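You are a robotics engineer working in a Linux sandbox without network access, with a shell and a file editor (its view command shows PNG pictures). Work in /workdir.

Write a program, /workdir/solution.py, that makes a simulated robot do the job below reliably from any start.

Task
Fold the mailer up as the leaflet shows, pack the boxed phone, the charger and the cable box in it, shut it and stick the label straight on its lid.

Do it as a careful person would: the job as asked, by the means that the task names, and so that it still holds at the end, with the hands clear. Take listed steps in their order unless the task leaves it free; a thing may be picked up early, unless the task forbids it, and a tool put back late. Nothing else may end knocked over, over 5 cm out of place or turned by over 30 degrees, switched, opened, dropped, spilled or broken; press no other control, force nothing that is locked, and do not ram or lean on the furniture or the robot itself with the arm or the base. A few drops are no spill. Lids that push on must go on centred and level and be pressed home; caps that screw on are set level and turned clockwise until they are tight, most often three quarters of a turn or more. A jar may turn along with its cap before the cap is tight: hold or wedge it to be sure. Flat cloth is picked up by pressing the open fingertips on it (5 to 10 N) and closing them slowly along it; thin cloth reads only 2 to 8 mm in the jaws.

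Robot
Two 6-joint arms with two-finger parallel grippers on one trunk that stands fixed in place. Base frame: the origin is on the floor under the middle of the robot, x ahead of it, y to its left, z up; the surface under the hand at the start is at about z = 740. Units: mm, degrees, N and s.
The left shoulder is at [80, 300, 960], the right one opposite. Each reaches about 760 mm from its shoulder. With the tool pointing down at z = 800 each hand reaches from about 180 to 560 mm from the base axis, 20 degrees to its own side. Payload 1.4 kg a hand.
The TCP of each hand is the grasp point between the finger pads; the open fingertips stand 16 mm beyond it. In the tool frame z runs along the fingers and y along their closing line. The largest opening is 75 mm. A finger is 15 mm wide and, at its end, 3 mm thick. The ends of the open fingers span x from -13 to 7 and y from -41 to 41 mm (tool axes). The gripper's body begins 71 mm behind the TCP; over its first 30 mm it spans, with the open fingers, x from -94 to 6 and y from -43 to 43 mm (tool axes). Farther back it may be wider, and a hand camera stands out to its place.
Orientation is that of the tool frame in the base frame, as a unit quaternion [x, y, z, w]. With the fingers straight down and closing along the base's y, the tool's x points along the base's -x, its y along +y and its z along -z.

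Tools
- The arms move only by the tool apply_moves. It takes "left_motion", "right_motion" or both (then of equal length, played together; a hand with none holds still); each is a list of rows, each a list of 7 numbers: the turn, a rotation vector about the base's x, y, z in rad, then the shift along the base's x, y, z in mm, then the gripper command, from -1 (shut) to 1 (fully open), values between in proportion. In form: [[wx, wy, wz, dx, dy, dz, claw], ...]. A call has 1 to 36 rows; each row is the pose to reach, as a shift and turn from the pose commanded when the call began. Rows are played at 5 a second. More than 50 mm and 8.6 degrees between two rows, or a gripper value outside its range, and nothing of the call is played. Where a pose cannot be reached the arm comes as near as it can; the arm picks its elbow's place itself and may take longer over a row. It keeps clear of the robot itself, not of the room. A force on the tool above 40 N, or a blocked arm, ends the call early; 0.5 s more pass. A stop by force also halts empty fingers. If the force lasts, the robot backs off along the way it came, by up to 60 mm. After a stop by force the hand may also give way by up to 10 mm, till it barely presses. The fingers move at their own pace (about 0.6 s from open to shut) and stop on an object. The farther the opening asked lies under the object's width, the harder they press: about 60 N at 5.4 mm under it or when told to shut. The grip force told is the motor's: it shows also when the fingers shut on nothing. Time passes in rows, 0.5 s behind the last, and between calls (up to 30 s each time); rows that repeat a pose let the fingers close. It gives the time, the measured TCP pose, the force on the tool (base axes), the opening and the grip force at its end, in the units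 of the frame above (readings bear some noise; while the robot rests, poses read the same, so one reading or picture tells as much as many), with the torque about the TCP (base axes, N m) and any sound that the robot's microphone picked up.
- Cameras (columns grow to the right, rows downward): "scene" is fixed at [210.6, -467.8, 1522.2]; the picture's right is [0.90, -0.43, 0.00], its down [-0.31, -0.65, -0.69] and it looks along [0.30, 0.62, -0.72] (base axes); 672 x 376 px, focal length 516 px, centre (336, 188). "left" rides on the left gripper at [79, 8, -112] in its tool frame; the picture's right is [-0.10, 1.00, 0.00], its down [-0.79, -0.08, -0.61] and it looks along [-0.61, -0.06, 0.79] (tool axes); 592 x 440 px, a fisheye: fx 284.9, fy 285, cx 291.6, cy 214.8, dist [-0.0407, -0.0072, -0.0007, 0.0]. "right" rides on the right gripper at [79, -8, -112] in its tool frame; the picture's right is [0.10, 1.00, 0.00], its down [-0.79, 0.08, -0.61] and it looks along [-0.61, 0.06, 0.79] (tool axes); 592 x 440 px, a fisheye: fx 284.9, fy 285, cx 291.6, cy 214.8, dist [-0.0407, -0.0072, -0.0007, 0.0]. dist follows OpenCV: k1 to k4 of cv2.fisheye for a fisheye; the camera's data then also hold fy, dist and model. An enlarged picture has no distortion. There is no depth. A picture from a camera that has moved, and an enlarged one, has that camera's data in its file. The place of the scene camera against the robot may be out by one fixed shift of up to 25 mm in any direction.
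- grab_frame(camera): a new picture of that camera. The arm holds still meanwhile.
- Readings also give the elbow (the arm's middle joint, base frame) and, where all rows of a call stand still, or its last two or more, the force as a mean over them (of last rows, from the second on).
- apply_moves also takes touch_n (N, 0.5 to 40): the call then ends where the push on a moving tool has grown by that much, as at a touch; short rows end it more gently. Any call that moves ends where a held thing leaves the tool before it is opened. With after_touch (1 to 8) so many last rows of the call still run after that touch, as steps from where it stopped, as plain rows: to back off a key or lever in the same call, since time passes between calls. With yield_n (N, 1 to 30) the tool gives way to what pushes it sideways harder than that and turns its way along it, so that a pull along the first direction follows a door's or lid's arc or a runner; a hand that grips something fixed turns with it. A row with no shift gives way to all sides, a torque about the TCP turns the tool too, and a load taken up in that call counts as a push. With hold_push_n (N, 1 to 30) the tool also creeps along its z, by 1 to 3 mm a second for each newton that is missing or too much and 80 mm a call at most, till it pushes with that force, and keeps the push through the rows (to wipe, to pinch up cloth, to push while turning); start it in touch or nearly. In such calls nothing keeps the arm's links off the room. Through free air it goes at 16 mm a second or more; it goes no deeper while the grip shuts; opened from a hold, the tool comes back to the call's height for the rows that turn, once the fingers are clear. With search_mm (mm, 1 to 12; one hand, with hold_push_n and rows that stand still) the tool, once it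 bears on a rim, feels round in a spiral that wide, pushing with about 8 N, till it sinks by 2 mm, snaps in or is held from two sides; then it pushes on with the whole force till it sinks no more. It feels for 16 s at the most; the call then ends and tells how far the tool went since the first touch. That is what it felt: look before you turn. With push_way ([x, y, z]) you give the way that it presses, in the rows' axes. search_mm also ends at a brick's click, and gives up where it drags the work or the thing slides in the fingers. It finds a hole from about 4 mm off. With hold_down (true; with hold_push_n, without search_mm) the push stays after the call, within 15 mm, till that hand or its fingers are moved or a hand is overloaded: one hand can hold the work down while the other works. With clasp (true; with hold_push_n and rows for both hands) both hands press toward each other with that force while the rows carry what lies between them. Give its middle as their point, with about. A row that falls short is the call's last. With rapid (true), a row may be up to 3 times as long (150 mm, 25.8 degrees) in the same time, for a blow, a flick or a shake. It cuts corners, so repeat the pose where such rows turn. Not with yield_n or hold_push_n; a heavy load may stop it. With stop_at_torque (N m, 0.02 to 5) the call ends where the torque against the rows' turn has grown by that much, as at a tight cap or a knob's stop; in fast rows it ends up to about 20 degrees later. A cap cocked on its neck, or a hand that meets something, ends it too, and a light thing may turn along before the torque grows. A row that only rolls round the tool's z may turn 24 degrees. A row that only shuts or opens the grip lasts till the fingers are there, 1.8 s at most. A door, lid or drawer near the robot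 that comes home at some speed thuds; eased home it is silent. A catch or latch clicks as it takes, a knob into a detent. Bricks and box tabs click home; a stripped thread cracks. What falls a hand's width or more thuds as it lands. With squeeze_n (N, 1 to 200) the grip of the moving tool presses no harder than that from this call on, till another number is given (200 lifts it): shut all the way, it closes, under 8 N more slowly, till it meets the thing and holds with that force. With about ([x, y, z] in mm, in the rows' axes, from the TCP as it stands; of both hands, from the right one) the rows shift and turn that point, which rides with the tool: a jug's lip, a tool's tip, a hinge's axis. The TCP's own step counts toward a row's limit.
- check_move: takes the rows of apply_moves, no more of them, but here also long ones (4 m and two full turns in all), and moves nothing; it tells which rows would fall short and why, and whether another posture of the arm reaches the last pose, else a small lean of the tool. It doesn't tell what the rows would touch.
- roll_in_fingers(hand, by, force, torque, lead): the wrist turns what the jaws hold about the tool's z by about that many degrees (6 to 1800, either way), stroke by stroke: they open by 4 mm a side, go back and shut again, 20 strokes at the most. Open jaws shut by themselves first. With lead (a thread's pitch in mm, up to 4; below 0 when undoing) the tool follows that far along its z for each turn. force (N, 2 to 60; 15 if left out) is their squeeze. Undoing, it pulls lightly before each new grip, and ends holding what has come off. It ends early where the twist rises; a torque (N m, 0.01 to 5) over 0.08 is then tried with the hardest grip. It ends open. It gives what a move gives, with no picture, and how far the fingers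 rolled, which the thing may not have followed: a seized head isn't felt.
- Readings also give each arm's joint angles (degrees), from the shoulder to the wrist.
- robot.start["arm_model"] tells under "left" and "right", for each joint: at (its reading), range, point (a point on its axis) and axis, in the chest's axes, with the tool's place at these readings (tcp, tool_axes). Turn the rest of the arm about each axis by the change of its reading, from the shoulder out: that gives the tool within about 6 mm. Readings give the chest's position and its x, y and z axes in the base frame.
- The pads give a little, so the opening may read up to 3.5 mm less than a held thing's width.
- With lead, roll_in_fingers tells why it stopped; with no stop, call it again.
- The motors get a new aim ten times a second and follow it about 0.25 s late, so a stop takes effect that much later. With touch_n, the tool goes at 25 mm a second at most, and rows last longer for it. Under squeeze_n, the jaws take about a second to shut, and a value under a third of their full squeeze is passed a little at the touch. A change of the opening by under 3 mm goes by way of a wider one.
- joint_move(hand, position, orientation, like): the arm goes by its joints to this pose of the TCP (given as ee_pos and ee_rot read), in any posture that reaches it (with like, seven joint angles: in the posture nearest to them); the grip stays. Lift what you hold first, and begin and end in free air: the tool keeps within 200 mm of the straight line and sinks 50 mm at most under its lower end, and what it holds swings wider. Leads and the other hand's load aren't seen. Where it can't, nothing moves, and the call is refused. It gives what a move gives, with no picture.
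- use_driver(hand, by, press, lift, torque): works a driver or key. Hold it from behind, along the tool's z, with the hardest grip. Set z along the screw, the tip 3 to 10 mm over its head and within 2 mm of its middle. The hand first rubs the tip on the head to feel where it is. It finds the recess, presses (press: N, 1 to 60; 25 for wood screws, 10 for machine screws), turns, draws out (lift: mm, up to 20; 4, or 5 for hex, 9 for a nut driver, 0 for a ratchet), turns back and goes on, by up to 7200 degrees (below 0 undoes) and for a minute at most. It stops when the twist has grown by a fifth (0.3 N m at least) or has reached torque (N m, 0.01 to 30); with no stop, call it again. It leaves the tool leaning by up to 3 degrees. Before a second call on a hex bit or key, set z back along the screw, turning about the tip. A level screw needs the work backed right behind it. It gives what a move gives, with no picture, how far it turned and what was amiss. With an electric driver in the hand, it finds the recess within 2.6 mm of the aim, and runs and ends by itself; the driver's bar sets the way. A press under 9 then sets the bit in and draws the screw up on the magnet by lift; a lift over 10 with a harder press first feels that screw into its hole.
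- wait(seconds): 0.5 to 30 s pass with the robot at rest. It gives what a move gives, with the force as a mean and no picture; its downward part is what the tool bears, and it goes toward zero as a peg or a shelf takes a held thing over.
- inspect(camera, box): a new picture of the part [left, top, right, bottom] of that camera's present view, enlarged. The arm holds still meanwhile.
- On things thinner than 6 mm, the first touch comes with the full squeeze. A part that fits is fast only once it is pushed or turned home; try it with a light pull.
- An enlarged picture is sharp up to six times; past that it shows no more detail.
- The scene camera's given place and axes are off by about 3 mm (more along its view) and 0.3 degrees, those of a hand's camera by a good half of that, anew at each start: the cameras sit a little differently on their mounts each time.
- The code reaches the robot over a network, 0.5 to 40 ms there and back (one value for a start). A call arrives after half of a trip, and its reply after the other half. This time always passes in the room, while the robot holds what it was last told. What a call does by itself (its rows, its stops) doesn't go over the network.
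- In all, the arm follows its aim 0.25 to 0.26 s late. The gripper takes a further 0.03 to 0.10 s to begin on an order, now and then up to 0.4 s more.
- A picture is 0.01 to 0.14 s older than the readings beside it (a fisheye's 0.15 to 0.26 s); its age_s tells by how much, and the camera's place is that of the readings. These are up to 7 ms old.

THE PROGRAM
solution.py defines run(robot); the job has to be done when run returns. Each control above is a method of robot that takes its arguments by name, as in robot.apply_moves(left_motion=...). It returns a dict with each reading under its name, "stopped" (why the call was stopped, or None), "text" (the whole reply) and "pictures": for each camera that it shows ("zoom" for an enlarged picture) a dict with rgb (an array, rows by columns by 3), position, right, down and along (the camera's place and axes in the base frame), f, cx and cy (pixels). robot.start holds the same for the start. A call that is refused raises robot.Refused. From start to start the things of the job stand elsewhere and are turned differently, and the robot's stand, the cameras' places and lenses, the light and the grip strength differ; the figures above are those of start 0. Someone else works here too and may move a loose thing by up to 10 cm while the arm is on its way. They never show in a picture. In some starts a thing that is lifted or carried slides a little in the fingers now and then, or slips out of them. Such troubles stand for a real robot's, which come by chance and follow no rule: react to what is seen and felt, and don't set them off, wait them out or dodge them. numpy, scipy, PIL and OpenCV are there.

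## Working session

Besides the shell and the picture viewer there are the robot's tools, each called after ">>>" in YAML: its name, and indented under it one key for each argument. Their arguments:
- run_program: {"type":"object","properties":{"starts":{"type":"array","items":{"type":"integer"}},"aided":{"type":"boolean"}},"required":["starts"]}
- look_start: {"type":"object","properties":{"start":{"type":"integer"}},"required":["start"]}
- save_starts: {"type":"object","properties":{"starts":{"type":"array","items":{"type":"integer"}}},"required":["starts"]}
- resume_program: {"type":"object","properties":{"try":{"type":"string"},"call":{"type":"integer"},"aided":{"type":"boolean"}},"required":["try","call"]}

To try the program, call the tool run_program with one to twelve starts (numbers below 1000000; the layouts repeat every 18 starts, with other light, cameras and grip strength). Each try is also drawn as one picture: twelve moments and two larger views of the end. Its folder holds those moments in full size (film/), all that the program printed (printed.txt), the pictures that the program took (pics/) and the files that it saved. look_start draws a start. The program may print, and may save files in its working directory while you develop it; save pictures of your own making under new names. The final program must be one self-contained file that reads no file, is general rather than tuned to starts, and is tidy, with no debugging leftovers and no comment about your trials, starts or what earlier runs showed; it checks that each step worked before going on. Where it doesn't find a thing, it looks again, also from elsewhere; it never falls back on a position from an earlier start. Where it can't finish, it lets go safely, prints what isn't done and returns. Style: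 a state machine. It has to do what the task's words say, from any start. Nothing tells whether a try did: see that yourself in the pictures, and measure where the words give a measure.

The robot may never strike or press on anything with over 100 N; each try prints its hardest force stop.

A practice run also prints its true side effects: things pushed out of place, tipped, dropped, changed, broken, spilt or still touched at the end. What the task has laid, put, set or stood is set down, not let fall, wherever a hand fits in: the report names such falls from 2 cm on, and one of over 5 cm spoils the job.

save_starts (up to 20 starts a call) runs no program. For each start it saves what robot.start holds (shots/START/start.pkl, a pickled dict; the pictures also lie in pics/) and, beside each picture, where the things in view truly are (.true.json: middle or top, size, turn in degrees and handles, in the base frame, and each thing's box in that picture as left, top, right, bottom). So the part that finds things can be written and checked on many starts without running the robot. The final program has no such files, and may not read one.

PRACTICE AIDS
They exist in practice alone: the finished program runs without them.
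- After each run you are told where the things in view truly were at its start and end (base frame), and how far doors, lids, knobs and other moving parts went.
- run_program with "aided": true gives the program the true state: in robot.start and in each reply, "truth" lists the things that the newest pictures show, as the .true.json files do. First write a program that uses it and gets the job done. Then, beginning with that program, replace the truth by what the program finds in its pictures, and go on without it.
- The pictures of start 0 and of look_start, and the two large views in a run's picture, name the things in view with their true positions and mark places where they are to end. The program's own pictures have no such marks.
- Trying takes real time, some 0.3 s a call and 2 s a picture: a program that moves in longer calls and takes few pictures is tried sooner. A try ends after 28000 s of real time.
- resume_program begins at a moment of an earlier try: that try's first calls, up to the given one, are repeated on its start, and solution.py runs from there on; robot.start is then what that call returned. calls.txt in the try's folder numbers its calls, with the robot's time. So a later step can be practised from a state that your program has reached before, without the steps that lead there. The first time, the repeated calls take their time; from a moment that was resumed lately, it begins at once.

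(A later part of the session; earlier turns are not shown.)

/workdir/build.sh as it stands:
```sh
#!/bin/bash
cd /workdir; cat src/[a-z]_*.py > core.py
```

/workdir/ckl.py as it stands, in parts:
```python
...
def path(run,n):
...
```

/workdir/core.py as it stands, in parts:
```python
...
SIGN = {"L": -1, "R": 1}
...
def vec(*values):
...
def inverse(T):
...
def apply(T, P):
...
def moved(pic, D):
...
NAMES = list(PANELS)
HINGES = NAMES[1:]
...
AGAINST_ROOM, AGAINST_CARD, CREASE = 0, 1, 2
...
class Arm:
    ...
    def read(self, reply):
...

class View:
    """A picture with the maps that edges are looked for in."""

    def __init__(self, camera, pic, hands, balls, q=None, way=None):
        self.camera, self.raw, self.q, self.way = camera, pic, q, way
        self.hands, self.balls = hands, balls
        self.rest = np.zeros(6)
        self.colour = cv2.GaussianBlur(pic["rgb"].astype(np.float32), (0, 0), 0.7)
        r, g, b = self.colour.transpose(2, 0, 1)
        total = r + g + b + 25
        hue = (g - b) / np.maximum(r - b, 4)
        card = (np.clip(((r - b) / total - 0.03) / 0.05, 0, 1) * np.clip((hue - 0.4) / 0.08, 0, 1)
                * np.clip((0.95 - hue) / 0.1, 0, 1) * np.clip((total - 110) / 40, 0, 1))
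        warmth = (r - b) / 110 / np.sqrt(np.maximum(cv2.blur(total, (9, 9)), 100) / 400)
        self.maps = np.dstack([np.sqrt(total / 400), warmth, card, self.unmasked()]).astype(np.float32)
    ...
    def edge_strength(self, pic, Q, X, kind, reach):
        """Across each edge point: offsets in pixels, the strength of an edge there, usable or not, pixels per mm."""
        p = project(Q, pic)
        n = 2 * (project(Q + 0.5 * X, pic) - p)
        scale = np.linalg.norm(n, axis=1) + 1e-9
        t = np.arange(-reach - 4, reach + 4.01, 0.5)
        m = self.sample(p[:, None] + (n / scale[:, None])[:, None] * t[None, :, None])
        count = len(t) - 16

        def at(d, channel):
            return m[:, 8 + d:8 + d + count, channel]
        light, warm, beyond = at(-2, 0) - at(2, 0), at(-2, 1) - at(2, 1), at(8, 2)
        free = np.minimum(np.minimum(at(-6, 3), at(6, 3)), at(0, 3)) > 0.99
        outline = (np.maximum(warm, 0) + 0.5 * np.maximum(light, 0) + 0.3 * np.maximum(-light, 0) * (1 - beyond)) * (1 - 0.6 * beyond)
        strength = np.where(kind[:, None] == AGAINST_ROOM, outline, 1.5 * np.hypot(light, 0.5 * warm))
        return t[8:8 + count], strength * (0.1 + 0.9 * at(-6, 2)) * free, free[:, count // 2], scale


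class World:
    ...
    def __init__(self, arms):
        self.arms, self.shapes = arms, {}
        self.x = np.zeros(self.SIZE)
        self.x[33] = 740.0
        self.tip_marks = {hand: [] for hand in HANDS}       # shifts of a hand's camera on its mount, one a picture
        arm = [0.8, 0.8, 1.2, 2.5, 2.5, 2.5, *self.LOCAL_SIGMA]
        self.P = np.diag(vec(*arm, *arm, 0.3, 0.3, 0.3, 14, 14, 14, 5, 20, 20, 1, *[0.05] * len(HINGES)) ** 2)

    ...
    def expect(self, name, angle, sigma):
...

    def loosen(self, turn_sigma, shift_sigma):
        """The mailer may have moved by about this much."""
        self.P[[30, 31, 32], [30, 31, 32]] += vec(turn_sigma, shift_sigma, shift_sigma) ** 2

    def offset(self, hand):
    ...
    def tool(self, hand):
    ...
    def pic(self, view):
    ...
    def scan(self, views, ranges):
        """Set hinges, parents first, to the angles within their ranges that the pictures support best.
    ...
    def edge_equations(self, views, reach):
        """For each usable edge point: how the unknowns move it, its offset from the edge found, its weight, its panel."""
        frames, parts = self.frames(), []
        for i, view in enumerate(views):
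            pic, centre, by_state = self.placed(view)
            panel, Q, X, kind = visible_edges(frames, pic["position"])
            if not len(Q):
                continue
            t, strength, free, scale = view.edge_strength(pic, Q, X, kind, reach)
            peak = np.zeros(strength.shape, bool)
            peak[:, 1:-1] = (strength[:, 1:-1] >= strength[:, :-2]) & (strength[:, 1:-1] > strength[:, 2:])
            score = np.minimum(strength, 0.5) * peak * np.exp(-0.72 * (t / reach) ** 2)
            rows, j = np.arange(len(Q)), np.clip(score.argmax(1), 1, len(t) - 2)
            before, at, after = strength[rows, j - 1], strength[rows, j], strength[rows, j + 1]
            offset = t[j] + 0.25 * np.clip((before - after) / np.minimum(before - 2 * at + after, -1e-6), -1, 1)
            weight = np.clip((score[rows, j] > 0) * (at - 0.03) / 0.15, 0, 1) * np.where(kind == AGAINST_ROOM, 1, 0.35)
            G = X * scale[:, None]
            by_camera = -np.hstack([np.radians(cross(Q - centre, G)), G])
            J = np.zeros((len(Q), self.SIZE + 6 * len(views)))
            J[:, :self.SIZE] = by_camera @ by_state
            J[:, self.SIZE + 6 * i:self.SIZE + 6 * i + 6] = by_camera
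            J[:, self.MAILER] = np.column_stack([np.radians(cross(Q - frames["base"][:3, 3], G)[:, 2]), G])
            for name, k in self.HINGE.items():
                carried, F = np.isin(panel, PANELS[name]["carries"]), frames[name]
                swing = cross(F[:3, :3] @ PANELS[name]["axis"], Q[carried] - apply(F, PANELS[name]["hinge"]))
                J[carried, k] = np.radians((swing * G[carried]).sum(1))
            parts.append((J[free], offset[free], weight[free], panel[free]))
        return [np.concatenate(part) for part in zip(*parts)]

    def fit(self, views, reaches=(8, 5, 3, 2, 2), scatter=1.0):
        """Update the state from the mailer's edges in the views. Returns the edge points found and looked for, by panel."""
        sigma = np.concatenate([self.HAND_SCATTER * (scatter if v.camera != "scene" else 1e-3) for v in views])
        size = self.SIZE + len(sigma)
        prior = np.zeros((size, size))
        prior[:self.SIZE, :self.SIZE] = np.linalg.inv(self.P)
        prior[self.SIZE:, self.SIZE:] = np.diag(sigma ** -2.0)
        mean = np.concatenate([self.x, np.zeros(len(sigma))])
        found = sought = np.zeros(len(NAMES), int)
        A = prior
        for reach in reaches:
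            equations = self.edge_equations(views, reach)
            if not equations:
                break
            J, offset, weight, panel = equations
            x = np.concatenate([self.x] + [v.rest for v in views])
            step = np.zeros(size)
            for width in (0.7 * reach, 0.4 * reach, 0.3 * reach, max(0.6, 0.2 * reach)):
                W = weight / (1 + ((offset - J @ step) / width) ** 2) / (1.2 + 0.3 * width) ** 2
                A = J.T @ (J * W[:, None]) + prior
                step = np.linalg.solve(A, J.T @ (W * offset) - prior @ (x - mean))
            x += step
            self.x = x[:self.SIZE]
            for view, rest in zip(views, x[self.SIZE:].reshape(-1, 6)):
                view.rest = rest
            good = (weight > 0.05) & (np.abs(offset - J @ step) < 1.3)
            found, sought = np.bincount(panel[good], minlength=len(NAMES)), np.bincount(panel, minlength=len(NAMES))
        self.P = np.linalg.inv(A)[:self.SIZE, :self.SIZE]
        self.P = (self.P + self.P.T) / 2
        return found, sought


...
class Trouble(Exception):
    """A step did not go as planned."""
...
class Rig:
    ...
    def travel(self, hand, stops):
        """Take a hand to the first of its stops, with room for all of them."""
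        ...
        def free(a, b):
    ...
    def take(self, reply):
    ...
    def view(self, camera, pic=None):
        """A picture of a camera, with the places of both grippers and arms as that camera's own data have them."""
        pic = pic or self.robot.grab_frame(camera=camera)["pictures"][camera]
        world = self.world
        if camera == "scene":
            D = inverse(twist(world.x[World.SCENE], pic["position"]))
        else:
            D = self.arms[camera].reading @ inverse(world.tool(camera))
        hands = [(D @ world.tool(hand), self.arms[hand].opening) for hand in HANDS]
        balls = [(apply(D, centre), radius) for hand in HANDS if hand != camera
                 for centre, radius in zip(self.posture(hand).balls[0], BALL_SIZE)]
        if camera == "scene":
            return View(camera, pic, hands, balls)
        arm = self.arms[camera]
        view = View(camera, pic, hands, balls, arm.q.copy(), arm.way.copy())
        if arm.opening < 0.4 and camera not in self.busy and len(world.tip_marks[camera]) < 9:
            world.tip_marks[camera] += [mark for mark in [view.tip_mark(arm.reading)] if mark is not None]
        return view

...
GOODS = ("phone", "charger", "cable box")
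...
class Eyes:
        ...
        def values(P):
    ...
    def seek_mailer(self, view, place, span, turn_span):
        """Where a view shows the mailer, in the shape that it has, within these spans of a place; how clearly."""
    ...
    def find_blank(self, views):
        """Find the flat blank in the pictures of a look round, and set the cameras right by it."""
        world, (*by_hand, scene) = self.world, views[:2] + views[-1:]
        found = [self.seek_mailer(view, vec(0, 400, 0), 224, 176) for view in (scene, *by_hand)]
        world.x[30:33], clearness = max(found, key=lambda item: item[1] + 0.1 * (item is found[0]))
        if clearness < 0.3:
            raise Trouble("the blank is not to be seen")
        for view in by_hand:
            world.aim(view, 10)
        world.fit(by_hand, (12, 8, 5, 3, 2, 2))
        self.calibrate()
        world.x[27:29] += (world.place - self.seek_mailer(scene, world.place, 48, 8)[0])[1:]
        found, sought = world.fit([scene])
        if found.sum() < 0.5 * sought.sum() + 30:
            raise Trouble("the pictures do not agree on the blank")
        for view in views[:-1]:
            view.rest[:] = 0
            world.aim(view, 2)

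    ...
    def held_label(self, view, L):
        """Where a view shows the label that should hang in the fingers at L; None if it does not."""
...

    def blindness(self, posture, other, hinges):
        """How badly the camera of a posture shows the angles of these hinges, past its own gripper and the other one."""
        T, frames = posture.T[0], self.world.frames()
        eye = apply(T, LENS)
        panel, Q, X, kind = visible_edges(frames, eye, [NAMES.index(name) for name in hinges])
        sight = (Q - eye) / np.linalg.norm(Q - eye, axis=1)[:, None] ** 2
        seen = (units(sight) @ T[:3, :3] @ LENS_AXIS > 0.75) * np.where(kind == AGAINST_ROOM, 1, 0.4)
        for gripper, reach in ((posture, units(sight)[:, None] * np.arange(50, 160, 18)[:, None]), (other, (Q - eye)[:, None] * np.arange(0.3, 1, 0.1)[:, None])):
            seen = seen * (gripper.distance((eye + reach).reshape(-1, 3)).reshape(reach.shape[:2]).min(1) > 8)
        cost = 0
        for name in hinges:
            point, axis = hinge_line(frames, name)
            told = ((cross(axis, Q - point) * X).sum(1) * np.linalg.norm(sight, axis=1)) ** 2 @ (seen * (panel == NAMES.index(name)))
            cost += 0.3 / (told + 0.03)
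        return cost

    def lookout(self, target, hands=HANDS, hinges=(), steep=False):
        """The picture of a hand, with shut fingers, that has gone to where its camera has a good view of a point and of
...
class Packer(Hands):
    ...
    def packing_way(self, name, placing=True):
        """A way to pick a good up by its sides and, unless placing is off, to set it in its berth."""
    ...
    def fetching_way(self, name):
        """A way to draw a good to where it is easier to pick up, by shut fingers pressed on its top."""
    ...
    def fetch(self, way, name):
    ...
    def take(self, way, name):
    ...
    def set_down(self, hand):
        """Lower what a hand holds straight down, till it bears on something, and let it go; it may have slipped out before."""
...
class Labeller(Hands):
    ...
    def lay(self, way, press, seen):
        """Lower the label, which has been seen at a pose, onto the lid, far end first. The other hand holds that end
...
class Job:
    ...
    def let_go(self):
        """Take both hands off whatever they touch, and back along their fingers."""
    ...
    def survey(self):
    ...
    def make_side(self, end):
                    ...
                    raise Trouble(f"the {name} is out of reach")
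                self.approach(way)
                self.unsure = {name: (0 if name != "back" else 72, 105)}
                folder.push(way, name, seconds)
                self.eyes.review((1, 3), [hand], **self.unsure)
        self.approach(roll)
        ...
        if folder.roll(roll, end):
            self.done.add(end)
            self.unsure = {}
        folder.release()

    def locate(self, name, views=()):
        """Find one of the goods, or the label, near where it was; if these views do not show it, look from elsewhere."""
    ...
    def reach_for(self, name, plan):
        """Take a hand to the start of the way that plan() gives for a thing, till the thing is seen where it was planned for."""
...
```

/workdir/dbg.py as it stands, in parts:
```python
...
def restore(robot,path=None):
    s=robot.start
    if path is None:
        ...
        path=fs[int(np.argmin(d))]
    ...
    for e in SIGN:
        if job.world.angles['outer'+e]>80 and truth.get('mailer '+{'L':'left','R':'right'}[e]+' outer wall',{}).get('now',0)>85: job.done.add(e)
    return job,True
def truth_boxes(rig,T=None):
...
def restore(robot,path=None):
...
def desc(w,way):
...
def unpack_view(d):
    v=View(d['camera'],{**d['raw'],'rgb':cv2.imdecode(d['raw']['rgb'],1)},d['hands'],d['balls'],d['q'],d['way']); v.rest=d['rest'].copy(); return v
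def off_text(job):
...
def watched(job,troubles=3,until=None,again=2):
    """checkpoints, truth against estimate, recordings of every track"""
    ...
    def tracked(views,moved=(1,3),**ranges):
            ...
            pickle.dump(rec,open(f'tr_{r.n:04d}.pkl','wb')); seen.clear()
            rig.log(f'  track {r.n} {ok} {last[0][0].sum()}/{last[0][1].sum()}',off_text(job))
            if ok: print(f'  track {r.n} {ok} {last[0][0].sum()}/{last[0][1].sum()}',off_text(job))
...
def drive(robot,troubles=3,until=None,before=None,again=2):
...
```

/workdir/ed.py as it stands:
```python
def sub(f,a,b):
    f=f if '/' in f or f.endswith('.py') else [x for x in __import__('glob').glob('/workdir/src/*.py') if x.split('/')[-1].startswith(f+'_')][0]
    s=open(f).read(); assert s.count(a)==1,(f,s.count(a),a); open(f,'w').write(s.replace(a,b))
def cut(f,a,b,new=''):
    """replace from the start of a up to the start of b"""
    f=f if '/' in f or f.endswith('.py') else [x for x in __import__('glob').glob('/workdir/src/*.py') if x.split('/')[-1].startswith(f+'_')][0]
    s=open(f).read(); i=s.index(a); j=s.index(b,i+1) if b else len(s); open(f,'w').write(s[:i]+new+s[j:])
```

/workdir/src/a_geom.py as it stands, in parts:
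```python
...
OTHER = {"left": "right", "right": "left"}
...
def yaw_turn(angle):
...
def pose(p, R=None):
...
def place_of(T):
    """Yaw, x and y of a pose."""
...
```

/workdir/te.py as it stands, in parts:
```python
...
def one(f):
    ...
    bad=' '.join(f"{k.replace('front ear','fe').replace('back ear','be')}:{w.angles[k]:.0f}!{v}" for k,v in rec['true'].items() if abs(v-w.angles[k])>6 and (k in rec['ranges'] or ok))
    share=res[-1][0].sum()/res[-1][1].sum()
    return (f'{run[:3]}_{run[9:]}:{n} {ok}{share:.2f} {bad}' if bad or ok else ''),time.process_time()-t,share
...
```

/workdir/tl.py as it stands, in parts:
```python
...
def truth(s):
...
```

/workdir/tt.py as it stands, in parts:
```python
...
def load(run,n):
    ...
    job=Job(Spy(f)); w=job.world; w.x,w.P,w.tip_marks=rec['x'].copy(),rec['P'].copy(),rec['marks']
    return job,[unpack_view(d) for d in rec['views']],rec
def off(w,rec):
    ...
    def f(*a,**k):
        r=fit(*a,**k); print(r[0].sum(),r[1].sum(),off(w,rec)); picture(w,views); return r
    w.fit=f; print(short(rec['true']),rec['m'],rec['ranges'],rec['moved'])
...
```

```bash
cd /workdir && export OMP_NUM_THREADS=1 && python - <<'E'
from ed import *
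sub('d',"""class View:
    \"\"\"A picture with the maps that edges are looked for in.\"\"\"

    def __init__(self, camera, pic, hands, balls, q=None, way=None):
        self.camera, self.raw, self.q, self.way = camera, pic, q, way
        self.hands, self.balls = hands, balls
""","""def behind_box(eye, Q, G, half):
    \"\"\"Which points a box hides from eye.\"\"\"
    start = apply(inverse(G), eye)
    ends = (np.array([-half, half])[:, None] - start) / (apply(inverse(G), Q) - start + 1e-9)
    near, far = ends.min(0).max(1), ends.max(0).min(1)
    return (near < np.minimum(far, 1)) & (far > 0)


class View:
    \"\"\"A picture with the maps that edges are looked for in. Grippers, arms (as balls) and goods may hide them.\"\"\"

    def __init__(self, camera, pic, hands, balls, q=None, way=None, goods=()):
        self.camera, self.raw, self.q, self.way = camera, pic, q, way
        self.hands, self.balls, self.goods = hands, balls, goods
""")
sub('d',"""        outline = (np.maximum(warm, 0)""","""        for G, half in self.goods:
            free[behind_box(pic["position"], Q, G, half + 3)] = False
        outline = (np.maximum(warm, 0)""")
sub('d',"its offset from the edge found, its weight, its panel.","its offset from the edge found, its weight, its kind.")
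sub('d',"parts.append((J[free], offset[free], weight[free], panel[free]))","parts.append((J[free], offset[free], weight[free], kind[free]))")
sub('d',"Returns the edge points found and looked for, by panel.\"\"\"","Returns how many edge points it has found and looked\n        for; those with card on both sides, which are often too faint, count for little.\"\"\"")
sub('d',"found = sought = np.zeros(len(NAMES), int)\n        A = prior","A, found, sought = prior, 0, 0")
sub('d',"J, offset, weight, panel = equations","J, offset, weight, kind = equations")
sub('d',"""            found, sought = np.bincount(panel[good], minlength=len(NAMES)), np.bincount(panel, minlength=len(NAMES))
""","""            worth = np.where(kind == AGAINST_ROOM, 1, 0.25)
            found, sought = worth[good].sum(), worth.sum()
""")
sub('d',"""    def loosen(self, turn_sigma, shift_sigma):
        \"\"\"The mailer may have moved by about this much.\"\"\"
        self.P[[30, 31, 32], [30, 31, 32]] += vec(turn_sigma, shift_sigma, shift_sigma) ** 2
""","""    def loosen(self, turn_sigma, shift_sigma, bend_sigma=0):
        \"\"\"The mailer may have moved, and its hinges that are neither flat nor locked may have bent, by about this much.\"\"\"
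        self.P[[30, 31, 32], [30, 31, 32]] += vec(turn_sigma, shift_sigma, shift_sigma) ** 2
        for k in self.HINGE.values():
            self.P[k, k] += bend_sigma ** 2 * (abs(self.x[k]) > 5 and self.P[k, k] > FIXED ** 2)

    def lock(self, end):
        for name, angle in (("outer", 90), ("top", 80), ("inner", 100), ("front ear", 91), ("back ear", 91)):
            self.expect(name + end, angle, FIXED)
""")
sub('d',"*[0.05] * len(HINGES)","*[FIXED] * len(HINGES)")
sub('d',"def behind_box(","FIXED = 0.05                                        # the doubt about a hinge that is taken not to move\n\n\ndef behind_box(")
sub('f',"if found.sum() < 0.5 * sought.sum() + 30:","if found < 0.5 * sought + 30:")
cut('f',"""        world = self.world
        x, P = world.x.copy(), world.P.copy()
        for span, turn_span in""","    def blindness(","""        world, fits = self.world, []
        x, P = world.x.copy(), world.P.copy()
        for span, turn_span in ((0, 0), (32, 8), (112, 40), (208, 176)):
            if span < min(3 * moved[1] - 20, 100):
                continue
            world.x, world.P = x.copy(), P.copy()
            for view in views:
                view.rest[:] = 0
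            if span:
                world.x[30:33] = max((self.seek_mailer(view, world.place, span, turn_span) for view in views), key=lambda item: item[1])[0]
            world.loosen(*((2, 6) if span else moved), 1.5)
            world.scan(views, ranges)
            found, sought = world.fit(views)
            fits.append(((found + 10) / (sought + 12) - 0.04 * len(fits), world.x, world.P, [view.rest.copy() for view in views]))
            if fits[-1][0] > 0.6:
                return
        share, world.x, world.P, rests = max(fits, key=lambda fit: fit[0])
        for view, rest in zip(views, rests):
            view.rest = rest
        if share < 0.45:
            world.x, world.P = x, P
            raise Trouble("the mailer is not where or as it should be")

""")
sub('e',"""        if camera == "scene":
            return View(camera, pic, hands, balls)
        arm = self.arms[camera]
        view = View(camera, pic, hands, balls, arm.q.copy(), arm.way.copy())
""","""        goods = [self.boxes[name] for name in GOODS if name in self.boxes]
        goods += [(world.tool(hand) @ arm.load[0], arm.load[1]) for hand, arm in self.arms.items() if arm.load]
        if camera == "scene":
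            return View(camera, pic, hands, balls, goods=goods)
        arm = self.arms[camera]
        view = View(camera, pic, hands, balls, arm.q.copy(), arm.way.copy(), goods)
""")
sub('z',"""            self.done.add(end)
            self.unsure = {}
""","""            self.done.add(end)
            world.lock(end)
            self.unsure = {}
""")
sub('dbg.py',"d['q'],d['way']); v.rest","d['q'],d['way'],d.get('goods',())); v.rest")
sub('dbg.py',"job.done.add(e)\n","job.done.add(e); job.world.lock(e)\n")
s=open('dbg.py').read().replace("{last[0][0].sum()}/{last[0][1].sum()}","{last[0][0]:.0f}/{last[0][1]:.0f}"); open('dbg.py','w').write(s)
s=open('tt.py').read().replace("r[0].sum(),r[1].sum()","int(r[0]),int(r[1])").replace("    return job,[unpack","    [w.lock(e) for e in SIGN if rec['true'].get('inner'+e,0)>95 and rec['true']['outer'+e]>88 and 'outer'+e not in rec['ranges']]\n    return job,[unpack"); open('tt.py','w').write(s)
s=open('te.py').read().replace("share=res[-1][0].sum()/res[-1][1].sum()","share=max(r[0]/max(r[1],1) for r in res); ok+=f'x{len(res)} '*(len(res)>1)"); open('te.py','w').write(s)
E
./build.sh; time python te.py 086,087 all
```

```text
086_1:106 0.76 flap:39!28
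086_1:186 FAILEDx3 0.08 wingL:0!-14 lid:1!27 flap:25!3 back:62!85
086_10:141 0.76 flap:27!7
086_10:208 0.83 feR:57!68
086_10:260 0.72 topR:78!46 innerR:35!65
086_10:296 0.69 topR:72!46 innerR:39!65
086_14:169 x2 0.86 flap:15!-34
086_14:180 x2 0.78 
086_14:190 x2 0.77 
086_14:211 x2 0.77 
086_14:221 x2 0.72 
086_14:232 x2 0.78 
086_14:242 x2 0.89 
086_14:244 x4 0.48 
086_8:183 x2 0.69 
086_8:255 0.77 topL:91!80
086_8:263 x4 0.57 
086_8:275 x2 0.68 
086_8:309 0.83 feR:68!85
086_8:361 0.65 topR:90!78
153 tracks, cpu 0.2 share 0.825
real	0m18.295s
user	0m34.083s
sys	0m1.071s
```

```bash
cd /workdir && tail -2 runs/087_start8/calls.txt | cut -c1-150; ls -l --time-style=full-iso runs/087_start8/ | awk '{print $7,$9}' | sort | head -30
```

```text
501 980.4 s inspect
502 984.2 s wait
 
00:00:00.000000000 calls.txt
00:00:00.000000000 film.png
09:14:18.871143046 solution.py
09:42:12.321225021 tr_0374.pkl
09:42:34.282816652 tr_0379.pkl
09:43:29.735328446 tr_0394.pkl
09:44:46.071642106 tr_0420.pkl
09:45:35.811102702 tr_0435.pkl
09:46:00.168555320 tr_0440.pkl
09:47:19.082758676 tr_0459.pkl
09:47:46.131938424 tr_0463.pkl
09:48:10.259693106 tr_0468.pkl
09:48:28.827927179 tr_0473.pkl
09:48:46.112890099 tr_0476.pkl
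09:48:58.241807977 tr_0481.pkl
09:50:21.615282916 pics
09:50:24.344173224 log.txt
09:50:24.344173224 tr_0501.pkl
09:50:28.356414315 printed.txt
09:51:28.113813455 film
```

```bash
cd /workdir && export OMP_NUM_THREADS=1 && cat >> dbg.py <<'E'
TRUE_NAME={'phone':'boxed phone'}
def true_of(job,name):
    t=job.rig.robot.truth[TRUE_NAME.get(name,name)]; return np.array([*t['centre'],t['yaw'],t.get('tilt',0)]).round().astype(int)
def early_tests(robot):
    job,_=restore(robot); watched(job,9); rig=job.rig; p=job.packer; lb=job.labeller; w=job.world
    job.survey()
    for name in GOODS:
        try:
            n=0
            while p.packing_way(name,False).cost>30 and n<3:
                n+=1; a=true_of(job,name); way=job.reach_for(name,lambda:p.fetching_way(name)); p.fetch(way,name); aim=rig.boxes[name][0][:3,3].round(); job.locate(name)
                print('fetch',name,round(way.cost),a,'for',aim,'->',true_of(job,name),'seen',place_of(rig.boxes[name][0]).round(),rig.robot.n)
            if n:
                way=job.reach_for(name,lambda:p.packing_way(name,False)); p.take(way,name); print(' took',rig.arms[way.hand].opening); p.set_down(way.hand); job.locate(name)
        except Trouble as e: print(name,e,rig.robot.n); job.let_go()
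    lb.place=lambda end=1: pose(vec(385,-20,840),yaw_turn(-90+90-90*end))
    for _ in range(2):
        try:
            job.locate('label'); take=job.reach_for('label',lb.taking_way); print('label',desc(w,take),len(take.stops),true_of(job,'label'),'seen',place_of(rig.boxes['label'][0]).round(),rig.robot.n)
            lb.take(take); lay=take.then; rig.view(take.hand); print(' taken',rig.arms[take.hand].opening,true_of(job,'label'),rig.robot.n)
            rig.travel(lay.hand,lay.stops); rig.busy.add(lay.hand); L=w.tool(lay.hand)@inverse(lb.grip)
            view=job.eyes.lookout(L[:3,3],[OTHER[take.hand]],steep=True); seen=job.eyes.held_label(view,L)
            print(' held',place_of(L).round(),L[2,3].round(),'seen',seen is not None and place_of(seen).round(),'true',true_of(job,'label'),rig.robot.n)
            if seen is not None: break
            rig.busy.clear()
        except Trouble as e: print('label',e,rig.robot.n); job.let_go()
E
cat > solution.py <<'E'
import sys; sys.path.insert(0,'/workdir')
from dbg import *
def run(robot):
    if robot.start['clock']<1: early_tests(robot)
    else: drive(robot,3,again=4)
E
python -c "import solution"; grep -n "def place_of" -A3 src/a_geom.py
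```

```text
79:def place_of(T):
80-    """Yaw, x and y of a pose."""
81-    return vec(heading(T[:3, 0]), *T[:2, 3])
82-
```

>>> resume_program:
  try: "086_start8"
  call: 362
  aided: true

```text
start 8: the program ran to its end; ended at 883 s after 107 calls; force stops 0; side effects: wm cable on the floor; picture: runs/088_start8/film.png
truly, at the start (base frame, mm): mailer middle [422.0, 51.0, 741.0], turned -93.0 degrees; boxed phone middle [392.0, 347.0, 750.0], turned 111.0 degrees; mailer inside top [426.0, 51.0, 743.0], turned -93.0 degrees; charger middle [522.0, 318.0, 753.0], turned -114.0 degrees; cable box middle [656.0, 274.0, 749.0], turned 95.0 degrees; label middle [496.0, -229.0, 815.0], turned -87.0 degrees; mailer right front ear middle [330.0, -62.0, 741.0], turned to -0.0 degrees (shut 90.0, open 0.0); mailer front wall middle [336.0, 56.0, 741.0], turned to 0.0 degrees (shut 90.0, open 0.0); mailer right outer wall middle [415.0, -75.0, 741.0], turned to -0.0 degrees (shut 90.0, open 0.0); mailer right wall top middle [413.0, -108.0, 741.0], turned to 0.0 degrees (shut 90.0, open 0.0); mailer right inner wall middle [411.0, -140.0, 741.0], turned to 0.0 degrees (shut 90.0, open 0.0); mailer left front ear middle [344.0, 174.0, 741.0], turned to -0.0 degrees (shut 90.0, open 0.0); mailer left inner wall middle [433.0, 242.0, 741.0], turned to 0.0 degrees (shut 90.0, open 0.0); mailer left wall top middle [431.0, 209.0, 741.0], turned to 0.0 degrees (shut 90.0, open 0.0); mailer left outer wall middle [430.0, 177.0, 741.0], turned to -0.0 degrees (shut 90.0, open 0.0); mailer right back ear middle [501.0, -72.0, 741.0], turned to 0.0 degrees (shut 90.0, open 0.0)
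truly, at the end (base frame, mm): cable box middle [283.0, 362.0, 9.0], turned 68.0 degrees; label middle [496.0, -229.0, 815.0], turned -87.0 degrees; label feeder middle [537.0, -227.0, 777.0], turned -87.0 degrees; leaflet middle [824.0, 0.0, 873.0], turned -91.0 degrees
truly, parts that move: mailer right front ear turns from 90 (shut) to 0 (open) degrees: -0 at the start, -0 to 89.5 on the way, 89.5 at the end; mailer front wall turns from 90 (shut) to 0 (open) degrees: 0 at the start, 0 to 87.2 on the way, 83.4 at the end; mailer right outer wall turns from 90 (shut) to 0 (open) degrees: -0 at the start, -0 to 89.6 on the way, 89.6 at the end; mailer right wall top turns from 90 (shut) to 0 (open) degrees: 0 at the start, 0 to 79.4 on the way, 79.4 at the end; mailer right inner wall turns from 90 (shut) to 0 (open) degrees: 0 at the start, 0 to 101.3 on the way, 99.8 at the end; mailer left front ear turns from 90 (shut) to 0 (open) degrees: -0 at the start, -0 to 89.5 on the way, 89.5 at the end; mailer left inner wall turns from 90 (shut) to 0 (open) degrees: 0 at the start, 0 to 99 on the way, 99 at the end; mailer left wall top turns from 90 (shut) to 0 (open) degrees: 0 at the start, 0 to 80.3 on the way, 80.3 at the end
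pack phone: feR=90 front=87 outerR=90 topR=78 innerR=101 feL=90 innerL=99 topL=80 outerL=90 beR=90 beL=90 back=86 lid=-17 flap=11 m-92,377,32 d[-0 -3 2]  CK384 t748 c3
pack phone: feR=90 front=87 outerR=90 topR=78 innerR=101 feL=90 innerL=99 topL=80 outerL=90 beR=90 beL=90 back=86 lid=-17 flap=11 m-92,377,32 d[-0 -3 2]  CK387 t752 c3
pack charger: feR=90 front=87 outerR=90 topR=78 innerR=101 feL=90 innerL=99 topL=80 outerL=90 beR=90 beL=90 back=86 lid=-17 flap=11 m-92,377,32 d[-0 -3 2]  CK405 t780 c5
pack charger: feR=90 front=87 outerR=90 topR=78 innerR=101 feL=90 innerL=99 topL=80 outerL=90 beR=90 beL=90 back=86 lid=-17 flap=11 m-92,377,32 d[-0 -3 2]  CK408 t787 c5
pack cable box: feR=90 front=87 outerR=90 topR=78 innerR=101 feL=90 innerL=99 topL=80 outerL=90 beR=90 beL=90 back=86 lid=-17 flap=11 m-92,377,32 d[-0 -3 1]  CK431 t824 c7
pack cable box: feR=90 front=83 outerR=90 topR=78 innerR=101 feL=90 innerL=99 topL=80 outerL=90 beR=90 beL=90 back=86 lid=-17 flap=11 m-106,271,16 d[14 103 17]  CK444 t844 c9
pack cable box: the cable box is not to be seen
  track 464 FAILED 10/424 d[-41 218 -102] back:86!91 lid:-17!-26 wingR:-0!5 flap:13!42
look: the mailer is not where or as it should be
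pack cable box: feR=90 front=83 outerR=90 topR=79 innerR=100 feL=90 innerL=99 topL=80 outerL=90 beR=90 beL=90 back=91 lid=-26 wingR=5 flap=42 m-51,156,135 d[-41 218 -102] back:86!91 lid:-17!-26 wingR:-0!5 flap:13!42 CK465 t876 c14
  track 468 FAILED 18/355 d[-41 218 -102] back:86!91 lid:-17!-26 wingR:-0!5 flap:13!42
look: the mailer is not where or as it should be
pack cable box: feR=90 front=83 outerR=90 topR=79 innerR=100 feL=90 innerL=99 topL=80 outerL=90 beR=90 beL=90 back=91 lid=-26 wingR=5 flap=42 m-51,156,135 d[-41 218 -102] back:86!91 lid:-17!-26 wingR:-0!5 flap:13!42 CK469 t883 c16
```

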